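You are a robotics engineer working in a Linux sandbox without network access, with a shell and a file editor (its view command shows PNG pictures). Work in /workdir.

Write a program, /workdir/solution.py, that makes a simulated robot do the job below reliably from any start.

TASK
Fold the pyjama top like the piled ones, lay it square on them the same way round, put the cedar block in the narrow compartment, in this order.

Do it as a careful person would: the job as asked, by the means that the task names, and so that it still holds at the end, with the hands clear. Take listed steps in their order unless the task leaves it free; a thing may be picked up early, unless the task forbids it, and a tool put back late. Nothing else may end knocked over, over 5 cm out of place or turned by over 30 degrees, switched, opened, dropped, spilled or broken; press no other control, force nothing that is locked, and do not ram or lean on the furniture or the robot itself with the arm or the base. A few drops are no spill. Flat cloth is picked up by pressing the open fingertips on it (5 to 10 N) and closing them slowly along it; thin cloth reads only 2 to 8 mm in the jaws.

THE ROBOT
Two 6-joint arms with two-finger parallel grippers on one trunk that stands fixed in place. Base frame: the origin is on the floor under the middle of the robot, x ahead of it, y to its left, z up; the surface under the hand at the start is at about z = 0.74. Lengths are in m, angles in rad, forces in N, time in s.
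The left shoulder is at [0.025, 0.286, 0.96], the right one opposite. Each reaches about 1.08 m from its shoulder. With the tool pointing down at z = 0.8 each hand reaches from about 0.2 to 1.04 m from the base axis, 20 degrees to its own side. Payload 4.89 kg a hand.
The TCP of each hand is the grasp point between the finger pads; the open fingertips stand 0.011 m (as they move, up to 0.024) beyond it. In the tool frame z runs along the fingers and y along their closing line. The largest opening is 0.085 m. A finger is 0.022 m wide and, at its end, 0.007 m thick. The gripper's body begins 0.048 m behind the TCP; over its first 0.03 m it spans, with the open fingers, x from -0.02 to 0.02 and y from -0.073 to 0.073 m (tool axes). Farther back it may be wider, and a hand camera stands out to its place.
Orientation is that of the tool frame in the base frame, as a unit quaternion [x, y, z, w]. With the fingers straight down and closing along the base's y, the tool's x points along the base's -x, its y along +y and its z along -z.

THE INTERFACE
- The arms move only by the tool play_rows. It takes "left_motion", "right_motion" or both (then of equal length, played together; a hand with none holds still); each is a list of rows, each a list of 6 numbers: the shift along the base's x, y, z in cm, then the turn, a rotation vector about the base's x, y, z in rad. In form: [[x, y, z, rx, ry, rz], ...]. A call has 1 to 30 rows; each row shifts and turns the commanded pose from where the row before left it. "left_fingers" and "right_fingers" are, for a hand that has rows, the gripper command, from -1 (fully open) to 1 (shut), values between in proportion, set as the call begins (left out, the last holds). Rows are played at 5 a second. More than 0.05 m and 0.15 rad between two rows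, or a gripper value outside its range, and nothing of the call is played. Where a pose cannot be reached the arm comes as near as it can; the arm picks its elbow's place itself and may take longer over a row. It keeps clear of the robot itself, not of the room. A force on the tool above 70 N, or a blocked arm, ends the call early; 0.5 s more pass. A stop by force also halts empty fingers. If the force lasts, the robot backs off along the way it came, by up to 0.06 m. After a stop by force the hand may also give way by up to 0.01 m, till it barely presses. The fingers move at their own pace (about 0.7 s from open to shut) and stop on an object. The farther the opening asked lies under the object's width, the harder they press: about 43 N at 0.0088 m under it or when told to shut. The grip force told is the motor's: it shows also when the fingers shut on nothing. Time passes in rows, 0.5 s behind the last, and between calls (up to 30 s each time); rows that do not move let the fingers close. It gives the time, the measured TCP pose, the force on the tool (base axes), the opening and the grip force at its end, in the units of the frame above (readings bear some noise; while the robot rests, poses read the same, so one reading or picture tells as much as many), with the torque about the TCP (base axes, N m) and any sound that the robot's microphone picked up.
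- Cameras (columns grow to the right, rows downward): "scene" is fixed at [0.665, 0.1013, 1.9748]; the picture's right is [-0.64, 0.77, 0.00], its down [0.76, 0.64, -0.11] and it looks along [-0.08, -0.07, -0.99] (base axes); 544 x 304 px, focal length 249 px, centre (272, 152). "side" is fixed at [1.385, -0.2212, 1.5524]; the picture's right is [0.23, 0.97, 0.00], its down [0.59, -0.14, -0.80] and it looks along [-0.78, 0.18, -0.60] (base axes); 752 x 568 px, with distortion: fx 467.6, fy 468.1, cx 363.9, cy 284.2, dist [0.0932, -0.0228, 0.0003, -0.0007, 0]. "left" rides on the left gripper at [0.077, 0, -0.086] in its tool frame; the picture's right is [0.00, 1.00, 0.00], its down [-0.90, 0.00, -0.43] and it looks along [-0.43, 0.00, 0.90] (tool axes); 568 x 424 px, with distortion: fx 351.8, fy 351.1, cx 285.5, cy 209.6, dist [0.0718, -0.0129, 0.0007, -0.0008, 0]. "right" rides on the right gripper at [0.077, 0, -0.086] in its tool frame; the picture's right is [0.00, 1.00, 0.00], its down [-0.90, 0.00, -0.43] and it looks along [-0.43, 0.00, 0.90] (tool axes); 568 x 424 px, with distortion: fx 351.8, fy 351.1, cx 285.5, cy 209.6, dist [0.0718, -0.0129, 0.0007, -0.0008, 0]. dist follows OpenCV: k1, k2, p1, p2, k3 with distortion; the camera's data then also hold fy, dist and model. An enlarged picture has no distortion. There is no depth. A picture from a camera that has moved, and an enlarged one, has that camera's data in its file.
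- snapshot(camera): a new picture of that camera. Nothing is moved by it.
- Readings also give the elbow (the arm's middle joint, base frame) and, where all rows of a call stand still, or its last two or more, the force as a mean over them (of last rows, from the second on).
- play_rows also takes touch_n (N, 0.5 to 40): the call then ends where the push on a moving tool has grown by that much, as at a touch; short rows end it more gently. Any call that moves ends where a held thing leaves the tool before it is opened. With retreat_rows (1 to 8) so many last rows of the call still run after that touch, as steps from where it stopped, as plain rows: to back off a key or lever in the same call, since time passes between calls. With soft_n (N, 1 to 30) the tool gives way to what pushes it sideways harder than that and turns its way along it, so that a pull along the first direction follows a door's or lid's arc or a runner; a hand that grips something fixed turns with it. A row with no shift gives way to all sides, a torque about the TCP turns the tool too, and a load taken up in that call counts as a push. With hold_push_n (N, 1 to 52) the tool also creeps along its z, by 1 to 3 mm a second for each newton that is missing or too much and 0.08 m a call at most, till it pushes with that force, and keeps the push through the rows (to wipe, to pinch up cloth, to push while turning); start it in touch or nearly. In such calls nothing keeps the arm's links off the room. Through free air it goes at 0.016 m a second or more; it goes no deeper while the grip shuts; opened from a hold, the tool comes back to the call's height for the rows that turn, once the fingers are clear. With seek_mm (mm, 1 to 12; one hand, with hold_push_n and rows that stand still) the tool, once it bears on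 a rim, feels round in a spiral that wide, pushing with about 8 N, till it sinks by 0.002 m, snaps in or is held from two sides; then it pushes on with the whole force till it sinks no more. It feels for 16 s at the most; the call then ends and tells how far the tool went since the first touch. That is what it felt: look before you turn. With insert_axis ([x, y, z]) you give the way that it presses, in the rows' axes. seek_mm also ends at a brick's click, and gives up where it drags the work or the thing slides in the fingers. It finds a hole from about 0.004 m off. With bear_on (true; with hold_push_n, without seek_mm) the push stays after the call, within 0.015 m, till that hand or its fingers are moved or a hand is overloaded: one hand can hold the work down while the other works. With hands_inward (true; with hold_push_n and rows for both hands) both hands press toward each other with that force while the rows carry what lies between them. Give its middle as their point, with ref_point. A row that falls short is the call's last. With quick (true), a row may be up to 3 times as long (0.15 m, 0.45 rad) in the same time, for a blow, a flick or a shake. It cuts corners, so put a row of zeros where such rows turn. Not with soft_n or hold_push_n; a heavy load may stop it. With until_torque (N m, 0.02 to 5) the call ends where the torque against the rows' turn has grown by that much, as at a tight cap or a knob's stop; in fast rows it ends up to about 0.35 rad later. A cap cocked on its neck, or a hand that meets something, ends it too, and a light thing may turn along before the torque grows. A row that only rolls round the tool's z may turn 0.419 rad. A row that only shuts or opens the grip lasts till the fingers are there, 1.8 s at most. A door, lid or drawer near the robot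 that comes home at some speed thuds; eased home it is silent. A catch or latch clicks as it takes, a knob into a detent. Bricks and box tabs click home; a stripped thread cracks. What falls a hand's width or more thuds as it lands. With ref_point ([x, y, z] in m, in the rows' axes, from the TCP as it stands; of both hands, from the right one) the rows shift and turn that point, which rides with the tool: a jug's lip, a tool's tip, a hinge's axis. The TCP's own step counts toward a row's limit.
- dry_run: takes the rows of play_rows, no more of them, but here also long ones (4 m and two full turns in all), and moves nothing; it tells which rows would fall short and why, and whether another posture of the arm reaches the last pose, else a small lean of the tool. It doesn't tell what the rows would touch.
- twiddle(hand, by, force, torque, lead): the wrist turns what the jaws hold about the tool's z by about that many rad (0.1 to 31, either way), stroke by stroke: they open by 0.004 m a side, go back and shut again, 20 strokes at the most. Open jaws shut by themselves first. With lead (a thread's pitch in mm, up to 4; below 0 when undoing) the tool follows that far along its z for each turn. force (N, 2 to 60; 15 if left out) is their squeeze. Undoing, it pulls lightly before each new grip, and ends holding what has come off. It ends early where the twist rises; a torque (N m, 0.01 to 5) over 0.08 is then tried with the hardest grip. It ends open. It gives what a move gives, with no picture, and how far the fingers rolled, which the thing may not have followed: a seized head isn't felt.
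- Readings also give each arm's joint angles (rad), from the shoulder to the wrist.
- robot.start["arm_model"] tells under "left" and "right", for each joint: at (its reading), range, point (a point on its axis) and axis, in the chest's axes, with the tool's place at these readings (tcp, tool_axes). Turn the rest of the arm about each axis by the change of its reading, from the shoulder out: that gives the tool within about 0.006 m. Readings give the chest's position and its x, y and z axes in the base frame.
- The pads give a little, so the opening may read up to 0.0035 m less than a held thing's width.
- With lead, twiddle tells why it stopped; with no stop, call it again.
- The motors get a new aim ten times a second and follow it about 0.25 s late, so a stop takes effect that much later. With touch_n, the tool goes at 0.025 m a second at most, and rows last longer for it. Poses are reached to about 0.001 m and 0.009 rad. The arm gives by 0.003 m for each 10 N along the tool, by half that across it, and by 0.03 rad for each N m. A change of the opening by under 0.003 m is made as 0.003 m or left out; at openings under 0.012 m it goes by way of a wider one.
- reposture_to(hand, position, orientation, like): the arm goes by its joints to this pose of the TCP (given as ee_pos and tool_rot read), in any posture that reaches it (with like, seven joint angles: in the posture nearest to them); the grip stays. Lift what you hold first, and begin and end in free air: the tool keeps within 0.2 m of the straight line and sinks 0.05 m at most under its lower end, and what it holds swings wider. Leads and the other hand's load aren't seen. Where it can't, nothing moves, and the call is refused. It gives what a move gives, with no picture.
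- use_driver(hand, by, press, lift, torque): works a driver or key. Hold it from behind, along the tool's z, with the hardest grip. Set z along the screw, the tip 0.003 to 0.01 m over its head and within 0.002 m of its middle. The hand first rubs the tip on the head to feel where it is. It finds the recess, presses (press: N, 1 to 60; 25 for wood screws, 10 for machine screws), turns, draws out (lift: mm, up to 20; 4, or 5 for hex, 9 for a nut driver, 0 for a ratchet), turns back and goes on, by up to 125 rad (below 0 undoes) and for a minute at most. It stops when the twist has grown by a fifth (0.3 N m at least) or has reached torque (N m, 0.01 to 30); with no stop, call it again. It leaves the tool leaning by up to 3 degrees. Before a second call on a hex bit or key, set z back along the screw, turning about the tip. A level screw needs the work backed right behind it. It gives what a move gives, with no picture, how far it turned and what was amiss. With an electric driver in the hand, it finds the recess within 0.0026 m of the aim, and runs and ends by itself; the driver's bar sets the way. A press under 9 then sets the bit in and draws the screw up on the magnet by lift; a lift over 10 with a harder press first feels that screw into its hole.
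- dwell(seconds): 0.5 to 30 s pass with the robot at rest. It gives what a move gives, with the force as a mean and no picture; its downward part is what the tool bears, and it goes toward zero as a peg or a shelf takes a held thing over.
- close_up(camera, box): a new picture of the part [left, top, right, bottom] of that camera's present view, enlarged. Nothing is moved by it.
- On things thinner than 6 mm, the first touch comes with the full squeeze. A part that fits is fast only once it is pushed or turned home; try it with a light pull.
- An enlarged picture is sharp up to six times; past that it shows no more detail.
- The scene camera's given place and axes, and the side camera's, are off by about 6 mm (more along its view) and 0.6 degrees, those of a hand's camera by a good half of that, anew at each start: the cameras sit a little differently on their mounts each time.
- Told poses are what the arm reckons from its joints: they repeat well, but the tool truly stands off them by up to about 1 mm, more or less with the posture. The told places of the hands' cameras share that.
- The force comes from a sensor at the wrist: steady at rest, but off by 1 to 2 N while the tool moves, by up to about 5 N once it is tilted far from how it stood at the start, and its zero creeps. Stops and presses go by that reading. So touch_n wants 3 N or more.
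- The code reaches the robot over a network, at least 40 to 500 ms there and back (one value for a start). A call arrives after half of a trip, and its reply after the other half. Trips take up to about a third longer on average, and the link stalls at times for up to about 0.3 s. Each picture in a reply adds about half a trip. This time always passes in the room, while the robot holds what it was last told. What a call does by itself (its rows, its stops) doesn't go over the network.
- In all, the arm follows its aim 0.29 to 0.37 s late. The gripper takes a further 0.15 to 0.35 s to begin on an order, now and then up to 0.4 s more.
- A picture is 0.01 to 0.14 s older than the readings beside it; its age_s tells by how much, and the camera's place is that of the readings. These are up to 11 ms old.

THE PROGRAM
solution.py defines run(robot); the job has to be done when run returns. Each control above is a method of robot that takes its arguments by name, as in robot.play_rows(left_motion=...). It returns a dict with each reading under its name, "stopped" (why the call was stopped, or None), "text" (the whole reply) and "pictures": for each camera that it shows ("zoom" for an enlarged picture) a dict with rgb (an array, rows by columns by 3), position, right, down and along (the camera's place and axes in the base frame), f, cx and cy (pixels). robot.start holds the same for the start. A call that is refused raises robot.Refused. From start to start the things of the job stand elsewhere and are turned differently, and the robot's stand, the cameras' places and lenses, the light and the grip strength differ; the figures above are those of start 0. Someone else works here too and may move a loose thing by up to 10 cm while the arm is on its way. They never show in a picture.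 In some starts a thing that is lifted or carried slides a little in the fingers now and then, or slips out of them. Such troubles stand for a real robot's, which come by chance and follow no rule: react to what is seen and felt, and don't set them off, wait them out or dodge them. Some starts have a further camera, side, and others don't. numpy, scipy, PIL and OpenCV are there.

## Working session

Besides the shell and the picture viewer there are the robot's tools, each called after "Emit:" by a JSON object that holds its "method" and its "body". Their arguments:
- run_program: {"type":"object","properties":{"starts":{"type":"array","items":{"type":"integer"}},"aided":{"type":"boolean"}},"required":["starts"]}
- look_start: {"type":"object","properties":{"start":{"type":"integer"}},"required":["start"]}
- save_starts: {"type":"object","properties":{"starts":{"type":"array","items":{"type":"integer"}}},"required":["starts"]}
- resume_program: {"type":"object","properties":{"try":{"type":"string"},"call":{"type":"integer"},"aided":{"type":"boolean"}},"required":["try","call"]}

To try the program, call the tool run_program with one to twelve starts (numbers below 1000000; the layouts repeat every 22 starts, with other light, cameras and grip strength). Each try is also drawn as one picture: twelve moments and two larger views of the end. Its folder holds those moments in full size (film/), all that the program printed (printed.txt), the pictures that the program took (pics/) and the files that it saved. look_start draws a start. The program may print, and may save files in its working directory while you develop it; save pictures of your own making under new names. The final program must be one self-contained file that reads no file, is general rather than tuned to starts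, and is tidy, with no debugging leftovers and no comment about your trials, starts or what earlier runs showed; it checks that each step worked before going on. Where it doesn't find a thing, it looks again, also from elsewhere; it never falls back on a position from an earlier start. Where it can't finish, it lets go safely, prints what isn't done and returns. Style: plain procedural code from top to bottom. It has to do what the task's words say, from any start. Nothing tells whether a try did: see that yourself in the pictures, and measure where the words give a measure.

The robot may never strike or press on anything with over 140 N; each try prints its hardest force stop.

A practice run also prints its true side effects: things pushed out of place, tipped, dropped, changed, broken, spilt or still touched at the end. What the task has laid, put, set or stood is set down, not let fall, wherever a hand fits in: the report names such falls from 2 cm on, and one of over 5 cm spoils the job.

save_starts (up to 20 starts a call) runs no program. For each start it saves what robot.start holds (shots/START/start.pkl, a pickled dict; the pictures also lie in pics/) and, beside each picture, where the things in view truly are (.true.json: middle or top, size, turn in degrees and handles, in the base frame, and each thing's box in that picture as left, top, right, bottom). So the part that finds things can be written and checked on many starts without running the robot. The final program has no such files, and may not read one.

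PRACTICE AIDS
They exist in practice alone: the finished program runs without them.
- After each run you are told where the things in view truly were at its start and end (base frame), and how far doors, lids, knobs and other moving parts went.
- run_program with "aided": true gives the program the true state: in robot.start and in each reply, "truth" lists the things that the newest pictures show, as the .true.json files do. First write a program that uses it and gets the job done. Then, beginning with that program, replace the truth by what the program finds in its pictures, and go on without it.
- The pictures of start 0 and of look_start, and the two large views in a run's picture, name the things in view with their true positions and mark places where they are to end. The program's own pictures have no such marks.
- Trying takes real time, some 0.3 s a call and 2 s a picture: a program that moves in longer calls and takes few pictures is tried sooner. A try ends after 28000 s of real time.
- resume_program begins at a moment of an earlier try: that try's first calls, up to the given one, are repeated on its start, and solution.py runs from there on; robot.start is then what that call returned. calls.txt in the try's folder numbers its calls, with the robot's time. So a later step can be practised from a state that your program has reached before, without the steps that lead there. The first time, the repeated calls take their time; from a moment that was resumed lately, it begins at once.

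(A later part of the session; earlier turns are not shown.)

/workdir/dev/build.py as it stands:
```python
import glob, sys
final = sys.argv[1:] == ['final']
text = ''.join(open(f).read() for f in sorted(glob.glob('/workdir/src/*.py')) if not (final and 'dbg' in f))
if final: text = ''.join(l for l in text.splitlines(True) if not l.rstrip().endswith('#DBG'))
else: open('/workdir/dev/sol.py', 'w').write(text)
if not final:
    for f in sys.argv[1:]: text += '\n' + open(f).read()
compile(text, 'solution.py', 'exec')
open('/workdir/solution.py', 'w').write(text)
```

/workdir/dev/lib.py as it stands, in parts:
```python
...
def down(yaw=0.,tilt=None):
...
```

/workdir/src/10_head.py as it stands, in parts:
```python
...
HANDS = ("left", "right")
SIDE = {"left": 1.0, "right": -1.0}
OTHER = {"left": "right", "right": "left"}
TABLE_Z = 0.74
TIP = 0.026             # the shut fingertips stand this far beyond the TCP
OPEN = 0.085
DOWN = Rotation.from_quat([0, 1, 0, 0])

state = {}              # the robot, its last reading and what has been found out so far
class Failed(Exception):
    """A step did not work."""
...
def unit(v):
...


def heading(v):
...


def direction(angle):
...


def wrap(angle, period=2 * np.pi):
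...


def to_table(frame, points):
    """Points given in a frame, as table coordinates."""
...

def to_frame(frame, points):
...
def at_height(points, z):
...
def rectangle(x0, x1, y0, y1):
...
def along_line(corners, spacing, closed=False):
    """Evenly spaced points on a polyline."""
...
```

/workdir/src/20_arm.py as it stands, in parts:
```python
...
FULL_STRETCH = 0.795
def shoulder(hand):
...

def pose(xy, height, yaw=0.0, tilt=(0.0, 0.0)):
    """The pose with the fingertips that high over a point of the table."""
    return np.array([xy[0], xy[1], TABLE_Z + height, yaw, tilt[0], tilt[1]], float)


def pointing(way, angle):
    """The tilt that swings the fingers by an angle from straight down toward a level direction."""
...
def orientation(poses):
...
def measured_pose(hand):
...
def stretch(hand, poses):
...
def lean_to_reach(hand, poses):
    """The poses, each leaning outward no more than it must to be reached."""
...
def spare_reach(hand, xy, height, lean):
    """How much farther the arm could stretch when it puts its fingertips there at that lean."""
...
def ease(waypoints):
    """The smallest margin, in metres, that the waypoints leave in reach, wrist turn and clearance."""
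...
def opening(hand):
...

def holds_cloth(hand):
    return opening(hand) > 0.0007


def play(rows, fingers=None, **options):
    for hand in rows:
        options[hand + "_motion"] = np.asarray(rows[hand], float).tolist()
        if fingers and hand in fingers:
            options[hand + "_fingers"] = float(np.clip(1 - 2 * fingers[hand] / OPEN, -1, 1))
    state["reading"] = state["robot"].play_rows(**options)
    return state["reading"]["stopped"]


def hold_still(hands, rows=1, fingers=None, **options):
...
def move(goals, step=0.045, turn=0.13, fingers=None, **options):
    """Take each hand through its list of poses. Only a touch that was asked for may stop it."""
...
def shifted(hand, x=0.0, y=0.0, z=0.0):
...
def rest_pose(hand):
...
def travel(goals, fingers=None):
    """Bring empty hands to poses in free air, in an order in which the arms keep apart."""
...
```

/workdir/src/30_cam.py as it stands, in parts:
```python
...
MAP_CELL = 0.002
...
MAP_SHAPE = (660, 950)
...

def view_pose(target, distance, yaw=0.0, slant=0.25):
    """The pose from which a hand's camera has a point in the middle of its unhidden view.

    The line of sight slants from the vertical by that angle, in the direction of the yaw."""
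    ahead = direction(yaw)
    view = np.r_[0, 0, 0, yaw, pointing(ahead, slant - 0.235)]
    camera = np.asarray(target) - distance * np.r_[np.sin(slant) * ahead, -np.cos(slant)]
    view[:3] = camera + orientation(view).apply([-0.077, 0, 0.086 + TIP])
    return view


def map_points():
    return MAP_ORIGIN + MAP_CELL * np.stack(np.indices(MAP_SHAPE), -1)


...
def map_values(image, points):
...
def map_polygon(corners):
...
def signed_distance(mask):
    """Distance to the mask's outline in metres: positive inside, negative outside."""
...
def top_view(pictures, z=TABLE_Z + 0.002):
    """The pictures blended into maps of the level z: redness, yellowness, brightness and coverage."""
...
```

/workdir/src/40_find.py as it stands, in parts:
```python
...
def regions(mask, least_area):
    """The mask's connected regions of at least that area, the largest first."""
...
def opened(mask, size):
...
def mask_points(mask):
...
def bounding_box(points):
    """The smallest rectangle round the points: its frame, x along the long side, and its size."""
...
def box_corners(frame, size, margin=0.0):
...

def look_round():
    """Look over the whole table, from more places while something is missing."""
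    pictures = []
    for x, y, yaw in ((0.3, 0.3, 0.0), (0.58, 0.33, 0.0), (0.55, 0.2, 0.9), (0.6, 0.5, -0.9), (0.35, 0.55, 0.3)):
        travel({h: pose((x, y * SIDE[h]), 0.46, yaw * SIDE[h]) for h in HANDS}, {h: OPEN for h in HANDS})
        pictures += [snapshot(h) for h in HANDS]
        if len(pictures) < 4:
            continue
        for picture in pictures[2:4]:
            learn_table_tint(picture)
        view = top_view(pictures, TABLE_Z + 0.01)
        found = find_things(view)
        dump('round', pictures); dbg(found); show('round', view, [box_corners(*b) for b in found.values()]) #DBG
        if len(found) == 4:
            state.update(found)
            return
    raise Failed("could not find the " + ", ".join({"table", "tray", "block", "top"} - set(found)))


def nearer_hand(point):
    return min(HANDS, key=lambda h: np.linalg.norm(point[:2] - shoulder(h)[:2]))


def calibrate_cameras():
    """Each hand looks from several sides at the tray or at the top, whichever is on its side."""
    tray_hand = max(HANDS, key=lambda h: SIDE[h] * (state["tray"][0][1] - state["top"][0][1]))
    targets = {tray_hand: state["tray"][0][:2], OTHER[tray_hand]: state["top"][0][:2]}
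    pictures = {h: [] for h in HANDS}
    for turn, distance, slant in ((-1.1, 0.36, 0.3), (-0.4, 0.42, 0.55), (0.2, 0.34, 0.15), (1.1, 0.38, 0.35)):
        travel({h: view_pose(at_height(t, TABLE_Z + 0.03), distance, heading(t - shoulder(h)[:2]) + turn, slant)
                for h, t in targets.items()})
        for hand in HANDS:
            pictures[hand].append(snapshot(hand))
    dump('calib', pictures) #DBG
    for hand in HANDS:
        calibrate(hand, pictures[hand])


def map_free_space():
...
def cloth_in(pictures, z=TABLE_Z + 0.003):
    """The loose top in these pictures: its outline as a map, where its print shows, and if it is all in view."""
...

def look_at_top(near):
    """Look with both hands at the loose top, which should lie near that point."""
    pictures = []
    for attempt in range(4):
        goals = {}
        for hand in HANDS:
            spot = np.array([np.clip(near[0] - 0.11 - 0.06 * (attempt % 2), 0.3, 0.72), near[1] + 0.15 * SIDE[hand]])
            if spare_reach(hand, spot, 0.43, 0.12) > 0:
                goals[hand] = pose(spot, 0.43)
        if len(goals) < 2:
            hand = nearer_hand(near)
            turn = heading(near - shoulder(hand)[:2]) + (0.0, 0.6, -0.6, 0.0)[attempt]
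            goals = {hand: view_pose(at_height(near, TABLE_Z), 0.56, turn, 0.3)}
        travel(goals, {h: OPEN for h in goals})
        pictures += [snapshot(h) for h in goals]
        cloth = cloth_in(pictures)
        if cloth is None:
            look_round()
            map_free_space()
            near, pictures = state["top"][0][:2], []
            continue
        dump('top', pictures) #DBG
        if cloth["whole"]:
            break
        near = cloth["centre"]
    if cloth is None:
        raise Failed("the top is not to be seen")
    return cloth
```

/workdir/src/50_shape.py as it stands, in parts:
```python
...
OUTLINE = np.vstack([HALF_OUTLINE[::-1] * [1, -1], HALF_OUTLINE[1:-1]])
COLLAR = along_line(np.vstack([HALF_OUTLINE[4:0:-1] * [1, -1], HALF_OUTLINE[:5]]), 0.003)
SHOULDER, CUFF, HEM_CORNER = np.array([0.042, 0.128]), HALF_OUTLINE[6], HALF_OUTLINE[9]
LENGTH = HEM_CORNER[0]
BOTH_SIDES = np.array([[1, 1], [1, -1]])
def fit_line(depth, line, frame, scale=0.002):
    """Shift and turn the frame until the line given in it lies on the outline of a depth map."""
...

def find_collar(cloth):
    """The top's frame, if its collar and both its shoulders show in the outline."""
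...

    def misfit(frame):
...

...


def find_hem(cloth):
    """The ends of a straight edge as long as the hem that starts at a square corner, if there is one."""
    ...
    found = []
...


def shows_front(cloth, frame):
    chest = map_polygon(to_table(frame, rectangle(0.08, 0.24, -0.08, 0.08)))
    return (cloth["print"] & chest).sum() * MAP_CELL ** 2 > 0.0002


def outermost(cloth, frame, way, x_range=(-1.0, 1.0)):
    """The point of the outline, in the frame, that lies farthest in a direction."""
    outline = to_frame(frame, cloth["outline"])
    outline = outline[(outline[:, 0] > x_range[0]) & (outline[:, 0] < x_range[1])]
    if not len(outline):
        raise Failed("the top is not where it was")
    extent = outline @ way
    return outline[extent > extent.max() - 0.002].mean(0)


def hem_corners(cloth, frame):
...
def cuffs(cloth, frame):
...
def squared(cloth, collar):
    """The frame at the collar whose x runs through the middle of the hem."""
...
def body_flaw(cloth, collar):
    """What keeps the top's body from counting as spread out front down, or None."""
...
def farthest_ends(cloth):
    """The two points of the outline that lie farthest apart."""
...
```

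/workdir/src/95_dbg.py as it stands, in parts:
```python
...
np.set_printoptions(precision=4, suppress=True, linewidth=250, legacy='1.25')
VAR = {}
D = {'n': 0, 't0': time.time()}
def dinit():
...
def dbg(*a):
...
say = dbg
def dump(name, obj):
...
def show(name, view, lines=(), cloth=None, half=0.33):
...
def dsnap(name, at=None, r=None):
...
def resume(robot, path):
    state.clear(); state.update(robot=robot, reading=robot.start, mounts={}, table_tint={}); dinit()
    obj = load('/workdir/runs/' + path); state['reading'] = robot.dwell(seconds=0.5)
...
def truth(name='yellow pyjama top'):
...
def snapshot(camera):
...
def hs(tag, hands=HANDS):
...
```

View /tmp/m.png

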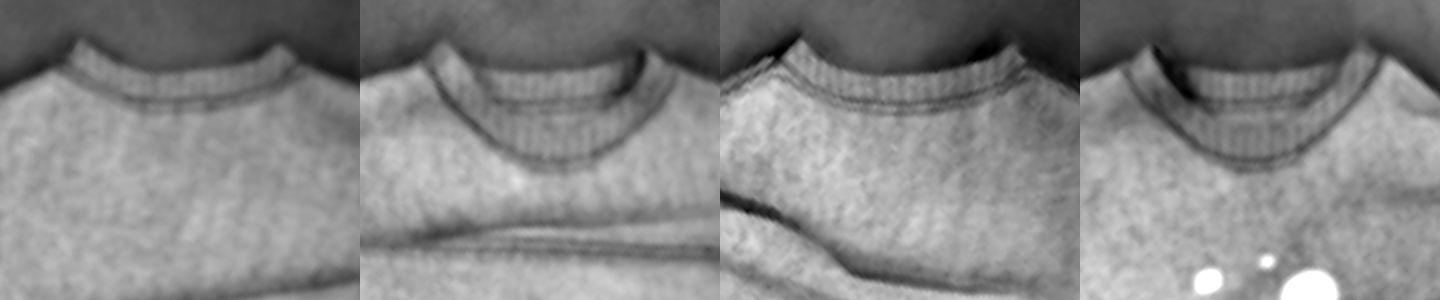

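```bash
cd /workdir; rm src/55_tmp.py; python3 - <<'P'
s=open('src/50_shape.py').read()
a=s.index('def find_collar'); b=s.index('def find_hem')
s=s[:a]+'''def collar_misfit(cloth, frame, line):
    collar, neck, shoulders = (map_values(cloth["depth"], to_table(frame, points))
                               for points in (line, [[0.06, 0]], SHOULDER * BOTH_SIDES))
    return np.abs(collar).mean() + max(0, 0.02 - neck[0]) + 0.2 * max(0, np.abs(shoulders).max() - 0.018)


def find_collar(cloth):
    """The top's frame, if its collar and both its shoulders show in the outline."""
    outline = along_line(cloth["outline"], 0.004, closed=True)
    guesses = [np.r_[(a + b) / 2, heading(b - a) + turn] for turn in (np.pi / 2, -np.pi / 2)
               for a, b in zip(np.roll(outline, 14, 0), np.roll(outline, -14, 0))]
    fits = []
    for guess in sorted(guesses, key=lambda g: collar_misfit(cloth, g, COLLAR))[:12]:
        for line in (COLLAR * [1, width] for width in (0.93, 1.0, 1.08)):
            frame = fit_line(cloth["depth"], line, guess)
            overlap = cloth["mask"][map_polygon(to_table(frame, OUTLINE))].mean()
            fits.append((collar_misfit(cloth, frame, line) - 0.008 * max(0, overlap - 0.7), frame))
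    misfit, frame = min(fits, key=lambda fit: fit[0])
    cloth['misfit'] = misfit #DBG
    return frame if misfit < 0.002 else None


'''+s[b:]
a=s.index('def shows_front'); b=s.index('def outermost')
s=s[:a]+'''def shows_front(cloth, frame):
    """Whether the print or the seam of the front's deep neckline is to be seen."""
    across = np.linspace(-0.036, 0.036, 25)
    neckline = np.stack([0.061 - 14 * across ** 2, across], -1)
    shades = np.array([map_values(cloth["view"]["bright"], to_table(frame, neckline + [shift, 0]))
                       for shift in np.arange(-0.008, 0.017, 0.002)])
    seam = np.median(shades[4:] / shades[:-4], axis=1).max()
    chest = map_polygon(to_table(frame, rectangle(0.08, 0.24, -0.08, 0.08)))
    printed = (cloth["print"] & chest).sum() * MAP_CELL ** 2
    dbg('seam %.3f print %.4f' % (seam, printed)) #DBG
    return printed > 0.0003 or (seam > 1.09 and cloth["area"] < 0.12)


'''+s[b:]
open('src/50_shape.py','w').write(s)

s=open('src/20_arm.py').read()
s=s.replace('''def holds_cloth(hand):
    return opening(hand) > 0.0007
''','''def holds_cloth(hand):
    return state["shut"][hand] and opening(hand) > 0.0007
''')
s=s.replace('''/ OPEN, -1, 1))
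''','''/ OPEN, -1, 1))
            state["shut"][hand] = fingers[hand] == 0
''')
open('src/20_arm.py','w').write(s)

s=open('src/30_cam.py').read()
a=s.index('def view_pose'); b=s.index('def map_points')
s=s[:a]+'''def view_pose(hand, target, distance, turn=0.0, slant=0.1):
    """The pose from which a hand's camera has a point in the middle of its unhidden view.

    The line of sight is turned from the arm's bearing and slants from the vertical, more so if it must."""
    yaw = heading(target[:2] - shoulder(hand)[:2]) + turn
    ahead = direction(yaw)
    for slant in np.arange(slant, 0.9, 0.03):
        view = np.r_[0, 0, 0, yaw, pointing(ahead, slant - 0.235)]
        camera = np.asarray(target) - distance * np.r_[np.sin(slant) * ahead, -np.cos(slant)]
        view[:3] = camera + orientation(view).apply([-0.077, 0, 0.086 + TIP])
        if stretch(hand, view[None])[0] < FULL_STRETCH or abs(turn) > 0.8:
            break
    return view


def look_at(target, distance, turn=0.0):
    """A picture of a point from above, by the nearer hand."""
    hand = nearer_hand(target)
    travel({hand: view_pose(hand, target, distance, turn)}, {hand: OPEN})
    return snapshot(hand)


'''+s[b:]
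open('src/30_cam.py','w').write(s)

s=open('src/40_find.py').read()
s=s.replace('''def nearer_hand(point):
    return min(HANDS, key=lambda h: np.linalg.norm(point[:2] - shoulder(h)[:2]))


''','')
s=s.replace('''view_pose(at_height(t, TABLE_Z + 0.03), distance, heading(t - shoulder(h)[:2]) + turn, slant)
                for h, t in targets.items()})''','''view_pose(h, at_height(t, TABLE_Z + 0.03), distance, turn, slant) for h, t in targets.items()})''')
s=s.replace('''            turn = heading(near - shoulder(hand)[:2]) + (0.0, 0.6, -0.6, 0.0)[attempt]
            goals = {hand: view_pose(at_height(near, TABLE_Z), 0.56, turn, 0.3)}''','''            goals = {hand: view_pose(hand, at_height(near, TABLE_Z), 0.56, (0.0, 0.6, -0.6, 0.0)[attempt], 0.2)}''')
s=s.replace('def look_at_top(near):','def look_at_top(near, height=0.003):').replace('cloth = cloth_in(pictures)','cloth = cloth_in(pictures, TABLE_Z + height)')
open('src/40_find.py','w').write(s)
s=open('src/20_arm.py').read()
s=s.replace('''def pose(xy''','''def nearer_hand(point):
    return min(HANDS, key=lambda h: np.linalg.norm(point[:2] - shoulder(h)[:2]))


def pose(xy''')
open('src/20_arm.py','w').write(s)
s=open('src/95_dbg.py').read()
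s=s.replace("mounts={}, table_tint={})","mounts={}, table_tint={}, shut={h: False for h in HANDS})")
open('src/95_dbg.py','w').write(s)
P
cat > src/55_hold.py <<'P'

# ---------------------------------------------------------------- taking hold of cloth

EDGE_PINCH = 0.024      # openings with which the fingertips are set on an edge, on an end and on a fold
END_PINCH = 0.032
FOLD_PINCH = 0.04


def end_spot(cloth, end):
    """The spot nearest to an end at which both fingertips rest on cloth, and their closing direction."""
    pads = np.array([[s * (END_PINCH / 2 + d), w] for s in (-1, 1) for d in (0.0, 0.006) for w in (-0.008, 0, 0.008)])
    places = cloth["points"][np.linalg.norm(cloth["points"] - end, axis=1) < 0.07]
    crowding = np.maximum(0.03 - map_values(state["room"], places), 0)
    options = []
    for closing in np.arange(0, np.pi, np.pi / 12):
        cover = np.clip(map_values(cloth["depth"], places[:, None] + to_table([0, 0, closing], pads)), -0.01, 0.002)
        cost = np.linalg.norm(places - end, axis=1) - 6 * cover.mean(1) + 2 * crowding
        spot, hand = places[cost.argmin()], nearer_hand(end)
        options.append((cost.min() + 0.3 * lean_cost(grip_pose(hand, spot, 0, closing + np.pi / 2)), spot, closing))
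    return min(options, key=lambda option: option[0])[1:]


def edge_spot(cloth, point, outward, inset=0.011):
    """The spot a little inside the cloth's edge on a line through a point."""
    steps = np.arange(-0.05, 0.05, 0.001)
    inside = steps[map_values(cloth["depth"], point + steps[:, None] * outward) > 0]
    if not len(inside):
        raise Failed("no cloth where it was expected")
    return point + (inside.max() - inset) * outward


def yaws_for(closing):
    """The yaws at which the fingers close along that direction."""
    yaw = wrap(closing - np.pi / 2, np.pi)
    return [yaw, yaw - np.copysign(np.pi, yaw)]


def grip_pose(hand, spot, height, yaw):
    """A pose for gripping. Where it must lean to reach, it does so with both fingertips level if it can."""
    way = direction(yaw) * np.copysign(1, direction(yaw) @ (spot - shoulder(hand)[:2]))
    poses = np.array([pose(spot, height + 0.011 * np.sin(lean), yaw, pointing(way, lean))
                      for lean in np.arange(0, 0.55, 0.02)])
    spans = stretch(hand, poses)
    level = poses[np.argmax(spans < FULL_STRETCH - 0.002)] if spans.min() < FULL_STRETCH - 0.002 else poses[spans.argmin()]
    return lean_to_reach(hand, level[None])[0]


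def lean_cost(grip):
    """A cost for a grip's lean, high where it lifts one fingertip above the other."""
    return 0.1 * np.linalg.norm(grip[4:]) + 0.7 * abs(grip[4:] @ direction(grip[3]))


def two_hand_grips(spots, closings, plan, height=0.0):
    """Share two spots between the hands and choose their yaws so that a plan is easiest to carry out.

    plan(grips, order) gives each hand's further poses and a merit; order tells which spot each hand has."""
    options = []
    for order in ({"left": 0, "right": 1}, {"left": 1, "right": 0}):
        if min(spare_reach(h, spots[k], height, 0.5) for h, k in order.items()) < -0.02:
            continue
        for yaws in itertools.product(*(yaws_for(closings[order[h]]) for h in HANDS)):
            grips = {h: grip_pose(h, spots[order[h]], height, yaw) for h, yaw in zip(HANDS, yaws)}
            if ease({h: np.array([g + RAISED, g]) for h, g in grips.items()}) < 0.004:
                continue
            further, merit = plan(grips, order)
            margin = ease({h: np.vstack([grips[h], further[h]]) for h in HANDS})
            score = merit + min(margin, 0.04) - 0.002 * np.abs(yaws).sum() - sum(map(lean_cost, grips.values()))
            if margin > 0.002:
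                options.append((score, grips, further))
    if not options:
        raise Failed("the two spots cannot be held at once")
    dbg('grips', [round(o[0], 3) for o in options], max(options, key=lambda o: o[0])[1]) #DBG
    return max(options, key=lambda option: option[0])[1:]


def check_hold(hands):
    if not all(holds_cloth(h) for h in hands):
        raise Failed("the fingers hold no cloth")


def pinch(grips, width):
    """Press the open fingertips on the cloth at these poses and close them."""
    hands = list(grips)
    travel({h: g + RAISED for h, g in grips.items()}, {h: width for h in hands})
    move({h: [g + [0, 0, 0.004, 0, 0, 0]] for h, g in grips.items()}, step=0.04)
    for _ in range(8):
        before = {h: measured_pose(h)[2] for h in hands}
        hold_still(hands, 3, hold_push_n=7)
        hs('pressed', hands) #DBG
        if all(before[h] - measured_pose(h)[2] < 0.006 or state["reading"][h + "_contact_force"][2] > 3 for h in hands):
            break
    hold_still(hands, 3, {h: 0.0 for h in hands}, hold_push_n=7)
    hs('pinched', hands) #DBG
    check_hold(hands)


def let_go(hands, away=(0.0, 0.0), width=0.022):
    """Open the fingers and leave the cloth, upward and a little to one side."""
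    hold_still(hands, 1, {h: width for h in hands})
    away = np.asarray(away, float)
    move({h: [shifted(h, *(0.02 * away), 0.02), shifted(h, *(0.03 * away), 0.11)] for h in hands})


def put_down():
    """Lower whatever cloth the hands still hold to the free table and let it go."""
    holding = [h for h in HANDS if holds_cloth(h)]
    low = [h for h in HANDS if h not in holding and measured_pose(h)[2] < TABLE_Z + 0.1]
    if low:
        let_go(low, width=max(0.022, *(opening(h) for h in low)))
    if not holding:
        return
    if len(holding) == 1:
        move({OTHER[holding[0]]: [rest_pose(OTHER[holding[0]])]})
    places = {h: measured_pose(h) for h in holding}
    middle = np.mean([p[:2] for p in places.values()], axis=0)
    shift = np.zeros(2)
    if min(map_values(state["room"], [p[:2]])[0] for p in places.values()) < 0.12:
        shift = to_table(state["bed"], (LENGTH / 2, 0)) - middle
        height = max(0.35, *(p[2] - TABLE_Z for p in places.values()))
        move({h: [pose(p[:2], height, p[3]), pose(p[:2] + shift, height, p[3])] for h, p in places.items()})
    move({h: [pose(p[:2] + shift, 0.03, p[3])] for h, p in places.items()})
    let_go(holding)


def pull_taut(most):
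    """Draw the hands apart until the cloth between them pulls, by that much at most."""
    apart = unit(measured_pose("left")[:2] - measured_pose("right")[:2])
    move({h: [shifted(h, *(SIDE[h] * apart * most / 2))] for h in HANDS}, step=0.005, touch_n=3)
    span = np.linalg.norm(measured_pose("left")[:2] - measured_pose("right")[:2])
    dbg('taut', span, [opening(h) for h in HANDS]) #DBG
    return span


def line_turn(grips, frame, sides):
    """The turn that brings the line between the hands across a frame, the left hand on that side of it."""
    line = heading(grips["left"][:2] - grips["right"][:2])
    return wrap(frame[2] + (sides - 1) * np.pi / 2) - wrap(line - np.pi / 2)

P
cat > src/60_spread.py <<'P'

# ---------------------------------------------------------------- spreading the top

def best_place(footprint, reaches, near, angles, liking=lambda angle: 0.0):
    """The frame in which a footprint has most room and the hands reach best, with its score.

    Each reach is (hand, point in the frame, height, greatest lean)."""
    grid = np.array(list(itertools.product(np.arange(0.2, 1.1, 0.0125), np.arange(-0.6, 0.61, 0.025))))
    edge = along_line(footprint, 0.04, closed=True)
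    options = []
    for angle in angles:
        room = map_values(state["room"], grid[:, None] + to_table([0, 0, angle], edge)).min(1)
        spare = np.min([spare_reach(hand, grid + to_table([0, 0, angle], point), height, lean)
                        for hand, point, height, lean in reaches], axis=0)
        score = np.minimum(room, 0.06) + 4 * np.minimum(room - 0.012, 0) + np.minimum(spare, 0.04)
        score += np.minimum(spare, 0) + liking(angle) - 0.03 * np.linalg.norm(grid - near, axis=1)
        options.append((np.r_[grid[score.argmax()], angle], score.max()))
    return max(options, key=lambda option: option[1])


def choose_beds():
    """Choose where the top is folded, lined up with the pile, and where it is laid crosswise to turn it round."""
    angle = wrap(state["pile"][2] + np.pi)
    sides = np.sign(np.cos(angle))
    near, far = (CUFF, HEM_CORNER) if sides > 0 else (HEM_CORNER, CUFF)
    reaches = []
    for hand in HANDS:
        own, other = [1, sides * SIDE[hand]], [1, -sides * SIDE[hand]]
        reaches += [(hand, far * own, 0, 0.0), (hand, near * other, 0, 0.05), (hand, SHOULDER * own, 0, -0.2),
                    (hand, (LENGTH + 0.06, SHOULDER[1] * own[1]), LENGTH, 0.9), (hand, (LENGTH, 0.07 * own[1]), 0, 0.0)]
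    upright = 0.0 if sides > 0 else np.pi
    state["bed"], _ = best_place(OUTLINE, reaches, (0.6, 0), upright + np.arange(-0.3, 0.31, 0.1),
                                 lambda a: -0.05 * abs(a - upright))
    tray_hand = nearer_hand(state["pile"])
    reaches = [(h, SHOULDER * side, 0, 0.0) for h in HANDS for side in BOTH_SIDES]
    reaches += [(h, (LENGTH + 0.04, -0.14 * SIDE[h]), LENGTH, 0.9) for h in HANDS]
    state["cross_bed"], _ = best_place(rectangle(0, LENGTH, -0.2, 0.2), reaches, (0.6, 0), [-SIDE[tray_hand] * np.pi / 2])
    dbg('beds', state["bed"], state["cross_bed"]) #DBG


def draw_out(cloth, end):
    """Hang the top from one end and lay it down lengthwise. Returns where that end and the other lie."""
    spot, closing = end_spot(cloth, end)
    hand = nearer_hand(spot)
    reaches = [(hand, (-0.31, 0), 0.55, 0.6), (hand, (0.25, 0), 0, 0.0), (OTHER[hand], (-0.27, 0), 0, 0.0)]
    frame, _ = best_place(rectangle(-0.3, 0.28, -0.13, 0.13), reaches + [(hand, (-0.25, 0), 0, 0.0)], spot,
                          np.arange(-np.pi, np.pi, np.pi / 12), lambda angle: -0.02 * abs(np.cos(angle)))
    start, finish = to_table(frame, [(-0.31, 0), (0.25, 0)])
    yaw = min(yaws_for(closing), key=lambda y: abs(y - heading(spot - shoulder(hand)[:2])))
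    last_yaw = yaws_for(frame[2])[0]
    travel({hand: pose(spot, 0.2, yaw), OTHER[hand]: rest_pose(OTHER[hand])})
    pinch({hand: grip_pose(hand, spot, 0.002, yaw)}, END_PINCH)
    move({hand: [pose((spot + cloth["centre"]) / 2, 0.3, yaw), pose(cloth["centre"], 0.5, yaw), pose(start, 0.55, last_yaw)]})
    hold_still([hand], 2)
    check_hold([hand])
    move({hand: [pose(start, 0.51, last_yaw), pose(finish, 0.01, last_yaw)]})
    let_go([hand], direction(frame[2]))
    return finish, start


def lift_and_lay(spots, closings, width, span, depth, places, lean=0.0):
    """Hang the top between two spots, pull it taut and lay it down with the held edge leading.

    places(order) gives a frame whose x runs from the held edge back along the cloth, the side of it
    that the left hand takes, and a merit. Returns the middle of the place."""
    def plan(grips, order):
        frame, sides, merit = places(order)
        turn = line_turn(grips, frame, sides)
        slack = min(np.linalg.norm(spots[0] - spots[1]), span - 0.015)
        route = [(depth + 0.06, slack, depth + 0.035, 0), (depth + 0.06, span, depth + 0.01, 0),
                 (depth - 0.04, span, depth - 0.04, 0), (0.1, span, 0.105, lean), (0, span, 0.008, lean)]
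        further = {}
        for hand, grip in grips.items():
            further[hand] = np.array([pose(grip[:2], 0.18, grip[3])] + [
                pose(to_table(frame, (x, sides * SIDE[hand] * y / 2)), z, grip[3] + turn, pointing(direction(frame[2]), a))
                for x, y, z, a in route])
        return further, merit - 0.01 * abs(turn)

    grips, further = two_hand_grips(spots, closings, plan)
    pinch(grips, width)
    move({h: further[h][:2] for h in HANDS})
    taut = pull_taut(span + 0.035 - np.linalg.norm(further["left"][1, :2] - further["right"][1, :2]))
    check_hold(HANDS)
    dsnap('hang') #DBG
    apart = unit(further["left"][-1, :2] - further["right"][-1, :2])
    for hand in HANDS:
        further[hand][2:, :2] += SIDE[hand] * apart * (taut - VAR['relax'] - span) / 2
    move({h: further[h][2:] for h in HANDS}, step=0.035)
    if width < 0.03: dsnap('laid', r=110) #DBG
    let_go(HANDS, unit(further["left"][-1, :2] - further["left"][-2, :2]))
    return np.mean([further[h][[3, -1], :2] for h in HANDS], axis=(0, 1))


def spread_between_ends(cloth, ends):
    """Hold the top by two opposite ends and lay it down doubled along the line between them."""
    spots, closings = zip(*(end_spot(cloth, end) for end in ends))
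    options = []
    for sides in (1, -1):
        reaches = [(h, (x, 0.25 * sides * SIDE[h]), z, lean) for h in HANDS
                   for x, z, lean in ((0, 0, 0.2), (0.36, 0.34, 0.7))]
        reaches += [(h, (0.2, 0.05 * sides * SIDE[OTHER[h]]), 0, 0.0) for h in HANDS]
        frame, score = best_place(rectangle(-0.04, 0.31, -0.28, 0.28), reaches, cloth["centre"],
                                  np.arange(-np.pi, np.pi, np.pi / 12), lambda angle: 0.02 * sides * np.cos(angle))
        options.append((frame, sides, score))
    best = max(options, key=lambda option: option[2])
    return lift_and_lay(spots, closings, END_PINCH, 0.49, 0.3, lambda order: best)


def spread_by_hem(cloth, corners, outward):
    """Hang the top by its hem and lay it out crosswise, so that its collar shows."""
    inward = unit(corners[::-1] - corners)
    outward = unit(outward - (outward @ inward[0]) * inward[0])
    spots = [edge_spot(cloth, corner + 0.017 * way, outward, 0.012) for corner, way in zip(corners, inward)]
    frame = np.r_[to_table(state["cross_bed"], (LENGTH - 0.01, 0)), state["cross_bed"][2] + np.pi]
    return lift_and_lay(spots, [heading(outward)] * 2, EDGE_PINCH, 0.275, LENGTH - 0.01, lambda order: (frame, 1, 0.0), 0.4)


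def spread_by_shoulders(cloth, frame):
    """Hang the top by its shoulders and lay it on its bed front down, or crosswise if the arms would cross."""
    spots = [edge_spot(cloth, to_table(frame, VAR['shoulder'] * side), -direction(frame[2])) for side in BOTH_SIDES]
    sides = np.sign(np.cos(state["bed"][2]))
    left_spot = int((sides > 0) == shows_front(cloth, frame))

    def places(order):
        bed, side, merit = (state["bed"], sides, 0.15) if order["left"] == left_spot else (state["cross_bed"], -1, 0.0)
        return np.r_[to_table(bed, (SHOULDER[0] + 0.01, 0)), bed[2]], side, merit

    return lift_and_lay(spots, [frame[2]] * 2, EDGE_PINCH, 2 * VAR['shoulder'][1], LENGTH - SHOULDER[0], places, VAR['lean'])


def straighten_sleeve(cloth, frame, side):
    """Draw a sleeve that lies bunched out to its length."""
    cuff, outward = cuffs(cloth, frame)[side], BOTH_SIDES[side] * [0, 1]
    spot, goal = to_table(frame, [cuff - 0.012 * outward, (CUFF - [0, 0.012]) * BOTH_SIDES[side]])
    hand = nearer_hand(spot)
    yaw = yaws_for(frame[2] + np.pi / 2)[0]
    pinch({hand: grip_pose(hand, spot, 0.001, yaw)}, EDGE_PINCH)
    move({hand: [pose(spot, 0.025, yaw), pose((spot + goal) / 2, 0.025, yaw), pose(goal, 0.006, yaw)]}, step=0.02)
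    let_go([hand], unit(goal - frame[:2]))


def spread_top():
    """Work on the top until it lies flat on its bed, front down. Returns what is seen of it and its frame."""
    near, held, tugs = state["top"][0][:2], None, 0
    for _ in range(VAR.get('rounds', 24)):
        try:
            cloth = look_at_top(near)
            near, last_held, held = cloth["centre"], held, None
            collar, hem, ends = find_collar(cloth), find_hem(cloth), farthest_ends(cloth)
            dbg('top: %.3f long, %.3f m2, collar %.1f' % (np.linalg.norm(ends[0] - ends[1]), cloth['area'], 1000 * cloth['misfit']), truth1()) #DBG
            show('top', cloth['view'], [to_table(collar, OUTLINE)] if collar is not None else [], cloth) #DBG
            if collar is not None:
                frame = squared(cloth, collar)
                flaw = body_flaw(cloth, collar)
                if np.linalg.norm(frame[:2] - state["bed"][:2]) > 0.07 or abs(wrap(frame[2] - state["bed"][2])) > 0.3:
                    flaw = flaw or "it is not on its bed"
                sleeves = np.abs(cuffs(cloth, frame)[:, 1])
                if not flaw and sleeves.min() > CUFF[1] - 0.022:
                    return cloth, frame
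                if not flaw and sleeves.min() > 0.18 and tugs < 3:
                    say("straightening a sleeve")
                    tugs += 1
                    straighten_sleeve(cloth, frame, sleeves.argmin())
                else:
                    say(f"spreading the top by its shoulders: {flaw or 'a sleeve is not spread'}")
                    near, tugs = spread_by_shoulders(cloth, collar), 0
            elif hem is not None:
                say("spreading the top by its hem")
                near = spread_by_hem(cloth, *hem)
            elif last_held is not None and np.linalg.norm(ends[0] - ends[1]) > 0.46:
                say("spreading the top between two ends")
                near = spread_between_ends(cloth, ends)
            else:
                say("drawing the top out by one end")
                gaps = -np.linalg.norm(ends - (0.5, 0), axis=1) if last_held is None else np.linalg.norm(ends - last_held, axis=1)
                held, tail = draw_out(cloth, ends[gaps.argmax()])
                near = (held + tail) / 2
        except Failed as trouble:
            say(f"once more: {trouble}")
            put_down()
    raise Failed("the top would not lie flat")

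P
cat > src/70_fold.py <<'P'

# ---------------------------------------------------------------- folding the top

FOLD_LENGTH = 0.22
FOLD_WIDTHS = (0.089, 0.084)    # from the middle to a side fold, at the shoulder and at the hem


def fold_over(spots, goals, closing, lean, landing, height=0.0):
    """Pinch an edge at two spots and carry it over in an arc to lie at the goals."""
    def plan(grips, order):
        further = {}
        for hand, k in order.items():
            way = goals[k] - spots[k]
            rise = 0.3 * np.linalg.norm(way) + 0.008
            further[hand] = np.array([pose(spots[k] + way * (1 - np.cos(a)) / 2, rise * np.sin(a) + landing * a / np.pi,
                                           grips[hand][3], pointing(-unit(way), lean * a / np.pi))
                                      for a in np.linspace(0, np.pi, 7)[1:]])
        return further, 0.0

    grips, further = two_hand_grips(spots, [closing] * 2, plan, height)
    pinch(grips, EDGE_PINCH)
    move(further, step=0.025)
    check_hold(HANDS)
    hs('landed') #DBG
    let_go(HANDS, unit(goals[0] - spots[0]))


def look_at_fold(frame, length, height):
    """Look at the partly folded top and bring its frame up to date by its collar."""
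    cloth = look_at_top(to_table(frame, (length / 2, 0)), height)
    collar = fit_line(cloth["depth"], COLLAR[4:-4], frame)
    dbg('fold look', to_frame(frame, collar[:2]), collar[2] - frame[2], truth1()) #DBG
    show('fold', cloth['view'], [to_table(frame, rectangle(0, length, -0.0945, 0.0945))], cloth, 0.26) #DBG
    if np.linalg.norm(collar[:2] - frame[:2]) < 0.03:
        frame = np.r_[collar[:2], frame[2]]
    return cloth, frame


def side_widths(cloth, frame, length):
    """How far the cloth reaches to either side, in bands from the shoulders on."""
    starts = np.arange(0.04, length - 0.05, 0.03)
    return np.array([[abs(outermost(cloth, frame, side * [0, 1], (x, x + 0.03))[1]) for x in starts] for side in BOTH_SIDES])


def fold_side(cloth, frame, side):
    """Fold one side in over the back, sleeve and all."""
    mirror = BOTH_SIDES[side]
    spots = np.array([cuffs(cloth, frame)[side] + [0.005, -0.012] * mirror,
                      hem_corners(cloth, frame)[side] + [-0.017, -0.01] * mirror])
    goals = spots * [1, -1] + 2 * np.outer(np.add(FOLD_WIDTHS, 0.003), [0, mirror[1]])
    fold_over(to_table(frame, spots), to_table(frame, goals), frame[2] + np.pi / 2, 0.6, 0.012 + 0.003 * side)


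def fold_hem(cloth, frame):
    """Fold the lower half up over the sleeves."""
    ahead = direction(frame[2])
    edges = [outermost(cloth, frame, side * [0, 1], (LENGTH - 0.08, LENGTH - 0.03))[1] for side in BOTH_SIDES]
    spots = np.array([edge_spot(cloth, to_table(frame, (LENGTH, y - 0.015 * side[1])), ahead, 0.01)
                      for y, side in zip(edges, BOTH_SIDES)])
    local = to_frame(frame, spots)
    goals = np.stack([2 * FOLD_LENGTH - local[:, 0], local[:, 1] - local[:, 1].mean()], -1)
    fold_over(spots, to_table(frame, goals), frame[2], 0.5, 0.022, 0.002)


def fold_top(cloth, frame):
    """Fold the flat top into a packet. Returns what is seen of it and its frame."""
    for side in (0, 1):
        say("folding a side in")
        fold_side(cloth, frame, side)
        cloth, frame = look_at_fold(frame, LENGTH, 0.006)
        widths = side_widths(cloth, frame, LENGTH)[:side + 1]
        dbg('widths', widths) #DBG
        if widths.max() > 0.112 or widths.min() < 0.065:
            raise Failed("a side fold is off its line")
    say("folding the hem up")
    fold_hem(cloth, frame)
    cloth, frame = look_at_fold(frame, FOLD_LENGTH, 0.012)
    widths, length = side_widths(cloth, frame, FOLD_LENGTH), outermost(cloth, frame, [1, 0])[0]
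    dbg('packet', widths, length) #DBG
    if widths.max() > 0.112 or widths.min() < 0.07 or abs(length - FOLD_LENGTH) > 0.022:
        raise Failed("the packet is not square")
    return cloth, frame

P
cat > src/75_stack.py <<'P'

# ---------------------------------------------------------------- the tray and its pile

TRAY_SIZE, TRAY_HEIGHT = np.array([0.33, 0.22]), 0.022
PILE_SIZE, PILE_HEIGHT = np.array([0.229, 0.189]), 0.048
COMPARTMENT, COMPARTMENT_SIZE, COMPARTMENT_FLOOR = np.array([-0.124, 0.0]), np.array([0.064, 0.2]), 0.006


def end_outline(size, end, reach):
    """Points on one end of a rectangle and on its sides for some way from that end, the corners left out."""
    x, y = size / 2
    sides = [along_line([[end * (x - 0.02), s * y], [end * (x - reach), s * y]], 0.005) for s in (1, -1)]
    return np.vstack(sides + [along_line([[end * x, 0.02 - y], [end * x, y - 0.02]], 0.005)])


def fit_outline(mask, line, frame):
    """The frame, near a guess, in which a line lies on the outline of the mask's largest region."""
    blobs = regions(opened(mask, 3), 0.01)
    if not blobs:
        return None
    depth = cv2.GaussianBlur(signed_distance(ndimage.binary_fill_holes(blobs[0])), (0, 0), 0.8)
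    frame = fit_line(depth, line, fit_line(depth, line, frame, 0.01))
    dbg('fit', frame, np.percentile(np.abs(map_values(depth, to_table(frame, line))), [50, 70, 95])) #DBG
    return frame if np.percentile(np.abs(map_values(depth, to_table(frame, line))), 70) < 0.005 else None


def cloth_colour(view):
    return view["seen"] & (view["yellow"] > 0.5) & (view["red"] < view["yellow"])


def locate_tray(with_pile=True):
    """Measure the tray and the pile. The x of their frames runs from the collars toward the folded ends."""
    for turn in (0.0, 0.5, -0.5):
        tray = state["tray"][0]
        picture = look_at(at_height(tray[:2], TABLE_Z + TRAY_HEIGHT), 0.5, turn)
        dump('tray', [picture]) #DBG
        view = top_view([picture], TABLE_Z + TRAY_HEIGHT)
        around = view["seen"] & map_polygon(box_corners(tray, TRAY_SIZE, 0.03)) & map_polygon(box_corners(*state["table"]))
        piled = mask_points(cloth_colour(view) & around)
        if len(piled) > 1000:
            tray = tray + [0, 0, np.pi * (to_frame(tray, piled.mean(0))[0] < 0)]
            tray = fit_outline(around & (view["red"] + view["yellow"] > 0.27), end_outline(TRAY_SIZE, -1, 0.16), tray)
        if len(piled) > 1000 and tray is not None:
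            state["tray"] = tray, TRAY_SIZE
            if not with_pile:
                return
            view = top_view([picture], TABLE_Z + PILE_HEIGHT - 0.006)
            pile = fit_outline(cloth_colour(view), end_outline(PILE_SIZE, 1, 0.18), np.r_[to_table(tray, (0.04, 0)), tray[2]])
            if pile is not None:
                state["pile"] = np.r_[pile[:2], wrap(pile[2])]
                dbg('tray', tray, np.degrees(wrap(tray[2])) + 90, 'pile', pile, np.degrees(wrap(pile[2])) + 90) #DBG
                map_free_space()
                return
        look_round(("tray",))
    raise Failed("the tray cannot be made out")


def lay_on_pile(cloth, frame):
    """Hang the packet from its folded end and lay it on the pile, which turns its collar to the top."""
    ahead, pile = direction(frame[2]), state["pile"]
    edges = [outermost(cloth, frame, side * [0, 1], (FOLD_LENGTH - 0.06, FOLD_LENGTH - 0.015))[1] for side in BOTH_SIDES]
    spots = np.array([edge_spot(cloth, to_table(frame, (FOLD_LENGTH, y - 0.018 * side[1])), ahead, 0.01)
                      for y, side in zip(edges, BOTH_SIDES)])
    half = np.linalg.norm(spots[0] - spots[1]) / 2 + 0.003
    sides, end = np.sign(np.cos(pile[2])), PILE_SIZE[0] / 2 - 0.012

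    def plan(grips, order):
        turn = line_turn(grips, pile, sides)
        for short in [0.0] + list(np.arange(0.04, 0.21, 0.01)):
            route = ((-0.2, 0.3), (-0.18, 0.225), (-0.02, PILE_HEIGHT + 0.075), (end, PILE_HEIGHT + 0.014))
            further = {}
            for hand, grip in grips.items():
                lift = [pose(grip[:2] - back * ahead, z, grip[3]) for back, z in ((0.02, 0.1), (0.15, 0.21), (0.16, 0.3))]
                further[hand] = np.array(lift + [pose(to_table(pile, (x - short, sides * SIDE[hand] * half)), z, grip[3] + turn)
                                                 for x, z in route])
            reach = min(spare_reach(h, p[-1, :2], p[-1, 2] - TABLE_Z, 0.6) for h, p in further.items())
            if reach > 0 and ease({h: p[3:] for h, p in further.items()}) > 0.01:
                break
        return further, -0.2 * short

    grips, further = two_hand_grips(spots, [frame[2]] * 2, plan, 0.005)
    pinch(grips, FOLD_PINCH)
    move({h: p[:4] for h, p in further.items()}, step=0.03)
    check_hold(HANDS)
    dsnap('carry', r=110) #DBG
    move({h: p[4:] for h, p in further.items()}, step=0.025)
    check_hold(HANDS)
    dsnap('down', r=80) #DBG
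    let_go(HANDS, width=0.03)
    held = to_frame(pile, np.mean([p[-1, :2] for p in further.values()], axis=0))
    dbg('short by', end - held[0]) #DBG
    hand = nearer_hand(pile)
    travel({OTHER[hand]: rest_pose(OTHER[hand])})
    if end - held[0] > 0.01:
        yaw = further[hand][-1, 3]
        pinch({hand: grip_pose(hand, to_table(pile, held), PILE_HEIGHT + 0.004, yaw)}, END_PINCH)
        move({hand: [shifted(hand, z=0.011), pose(to_table(pile, (end, 0)), PILE_HEIGHT + 0.011, yaw)]}, step=0.015)
        let_go([hand], width=0.03)


def check_on_pile():
    pile = state["pile"]
    pictures = [look_at(at_height(pile[:2], TABLE_Z + PILE_HEIGHT + 0.02), 0.42, turn) for turn in (0.0, 0.7, -0.7)]
    dump('pile', pictures) #DBG
    show('pile', top_view(pictures[:1], TABLE_Z + PILE_HEIGHT + 0.018), [box_corners(pile, PILE_SIZE)], {'print': np.zeros(MAP_SHAPE, bool), 'points': pile[None, :2]}, 0.17) #DBG
    dbg('on pile', truth()) #DBG
    dsnap('done', at=np.r_[pile[:2], 0.79], r=60) #DBG

P
cat > src/80_block.py <<'P'

# ---------------------------------------------------------------- the cedar block

BLOCK_SIZE, BLOCK_HEIGHT = np.array([0.07, 0.038]), 0.022


def block_in(picture, base):
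    """The frame of the block, standing at that height, if the picture shows all of it."""
    view = top_view([picture], TABLE_Z + base + BLOCK_HEIGHT / 2)
    red, yellow = (cv2.GaussianBlur(view[k], (0, 0), 0.7) for k in ("red", "yellow"))
    cedar = view["seen"] & map_polygon(box_corners(*state["table"], 0.01)) & (red > 0.36) & (red - yellow > 0.06)
    for blob in regions(opened(ndimage.binary_fill_holes(cedar), 5), 0.0015):
        frame, size = bounding_box(mask_points(blob))
        dbg('block', frame, size) #DBG
        if np.abs(size - BLOCK_SIZE - 0.002).max() < 0.013 and view["seen"][map_polygon(box_corners(frame, size, 0.003))].all():
            return frame
    return None


def find_block():
    for turn in (0.0, 0.6, -0.6):
        picture = look_at(at_height(state["block"][0][:2], TABLE_Z), 0.4, turn)
        dump('block', [picture]) #DBG
        frame = block_in(picture, 0.0)
        if frame is not None:
            state["block"] = frame, BLOCK_SIZE
            return frame
        look_round(("block",))
    raise Failed("the cedar block is not to be seen")


def block_grip(hand, frame):
    """How to take the block: by its ends where the hand has room beside the tray, else by its sides."""
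    knuckles = to_table(frame, rectangle(-0.075, 0.075, -0.02, 0.02))
    beyond_tray = np.abs(to_frame(state["tray"][0], along_line(knuckles, 0.01, True))) - TRAY_SIZE / 2
    by_ends = beyond_tray.max(1).min() > 0.0
    yaws = yaws_for(frame[2] + (0 if by_ends else np.pi / 2))
    yaw = min(yaws, key=lambda y: abs(y - heading(frame[:2] - shoulder(hand)[:2])))
    return grip_pose(hand, frame[:2], -0.002 if by_ends else 0.004, yaw), by_ends


def pick_block():
    """Take the block. Returns the hand, its pose on the block and whether it has it by the ends."""
    frame = find_block()
    for _ in range(5):
        hand = nearer_hand(frame)
        grip, by_ends = block_grip(hand, frame)
        travel({hand: grip + RAISED}, {hand: OPEN})
        seen = block_in(snapshot(hand), 0.0)
        if seen is not None and np.linalg.norm(seen[:2] - frame[:2]) < 0.006 and abs(wrap(seen[2] - frame[2], np.pi)) < 0.15:
            break
        frame = find_block() if seen is None else seen
    else:
        raise Failed("the cedar block does not stay in one place")
    move({hand: [grip + [0, 0, 0.034, 0, 0, 0]]}, fingers={hand: OPEN if by_ends else 0.06})
    if move({hand: [grip]}, step=0.005, touch_n=6):
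        raise Failed("a finger met something beside the cedar block")
    width = BLOCK_SIZE[0 if by_ends else 1]
    hold_still([hand], 1, {hand: width - 0.008})
    move({hand: [grip + [0, 0, 0.15, 0, 0, 0]]}, step=0.03)
    hs('block', [hand]) #DBG
    if abs(opening(hand) - width + 0.001) > 0.0045:
        raise Failed("the cedar block is not in the fingers")
    return hand, grip, by_ends


def set_block(hand, grip, place, closing, floor):
    """Set the held block down at a place, the fingers closing along that direction."""
    yaw = min(yaws_for(closing), key=lambda y: abs(y - grip[3]) + abs(y - heading(place - shoulder(hand)[:2])))
    goal = pose(place, grip[2] - TABLE_Z + floor, yaw, to_table([0, 0, yaw - grip[3]], grip[4:]))
    move({hand: [goal + [0, 0, 0.15, 0, 0, 0], goal + [0, 0, 0.03, 0, 0, 0]]}, step=0.03)
    touched = move({hand: [goal - [0, 0, 0.008, 0, 0, 0]]}, step=0.003, touch_n=4)
    hs('set %s' % touched, [hand]) #DBG
    if measured_pose(hand)[2] > goal[2] + 0.011:
        say("the cedar block came to rest too high")
    hold_still([hand], 1, {hand: min(OPEN, opening(hand) + 0.016)})
    move({hand: [shifted(hand, z=0.15)]}, step=0.03)


def block_is_home():
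    tray = state["tray"][0]
    picture = look_at(at_height(to_table(tray, COMPARTMENT), TABLE_Z), 0.35)
    dump('home', [picture]) #DBG
    frame = block_in(picture, COMPARTMENT_FLOOR)
    if frame is None:
        return False
    state["block"] = frame, BLOCK_SIZE
    corners = to_frame(tray, box_corners(frame, BLOCK_SIZE)) - COMPARTMENT
    return bool((np.abs(corners) < COMPARTMENT_SIZE / 2 + 0.002).all())


def store_block():
    for _ in range(6):
        try:
            locate_tray(with_pile=False)
            tray = state["tray"][0]
            hand, grip, by_ends = pick_block()
            if by_ends:
                set_block(hand, grip, to_table(tray, COMPARTMENT - [0.003, 0]), tray[2] + np.pi / 2, COMPARTMENT_FLOOR)
            else:
                set_block(hand, grip, grip[:2], tray[2] + np.pi / 2, 0.0)
            if by_ends and block_is_home():
                return
        except Failed as trouble:
            say(f"once more: {trouble}")
            move({h: [shifted(h, z=0.12)] for h in HANDS})
    raise Failed("the cedar block is not in the narrow compartment")

P
cat > src/90_run.py <<'P'

def run(robot):
    state.clear()
    state.update(robot=robot, reading=robot.start, mounts={}, table_tint={}, shut={h: False for h in HANDS})
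    dinit() #DBG
    look_round()
    calibrate_cameras()
    locate_tray()
    choose_beds()
    for attempt in range(VAR.get('folds', 2)):
        try:
            cloth, frame = fold_top(*spread_top())
            locate_tray()
            lay_on_pile(cloth, frame)
            check_on_pile()
            break
        except Failed as trouble:
            say(f"folding anew: {trouble}")
            put_down()
            if 'would not' in str(trouble): break
    store_block()
    travel({h: rest_pose(h) for h in HANDS})
P
python3 - <<'P'
s=open('/workdir/src/10_head.py').read()
s=s.replace("DOWN = Rot","RAISED = np.array([0, 0, 0.11, 0, 0, 0])\nDOWN = Rot")
open('/workdir/src/10_head.py','w').write(s)
s=open('/workdir/src/40_find.py').read()
s=s.replace('''def look_round():
    """Look over the whole table, from more places while something is missing."""''','''def look_round(wanted=("table", "tray", "block", "top")):
    """Look over the whole table, from more places while a wanted thing is missing."""''')
s=s.replace('''        if len(found) == 4:
            state.update(found)
            return
    raise Failed("could not find the " + ", ".join({"table", "tray", "block", "top"} - set(found)))''','''        if all(name in found for name in wanted):
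            state.update({name: found[name] for name in wanted})
            return
    raise Failed("could not find the " + ", ".join(name for name in wanted if name not in found))''')
s=s.replace('''            look_round()
            map_free_space()
''','''            look_round(("top",))
''')
open('/workdir/src/40_find.py','w').write(s)
s=open('/workdir/src/95_dbg.py').read()
s+='''def truth1():
    t = truth()
    return {k: t[0][k] for k in ('top_z', 'lies_open')} if t else None
'''
s=s.replace("VAR = {}","VAR = {'relax': 0.008, 'shoulder': np.array([0.042, 0.128]), 'lean': 0.5}")
open('/workdir/src/95_dbg.py','w').write(s)
P
cat > dev/variants.py <<'P'
VAR['rounds'] = 9
VAR['folds'] = 1
VAR['shoulder'] = np.array([[0.042, 0.128], [0.057, 0.155], [0.031, 0.105]][D['start'] % 3])
P
python3 dev/build.py
```

```text
(no output)
```

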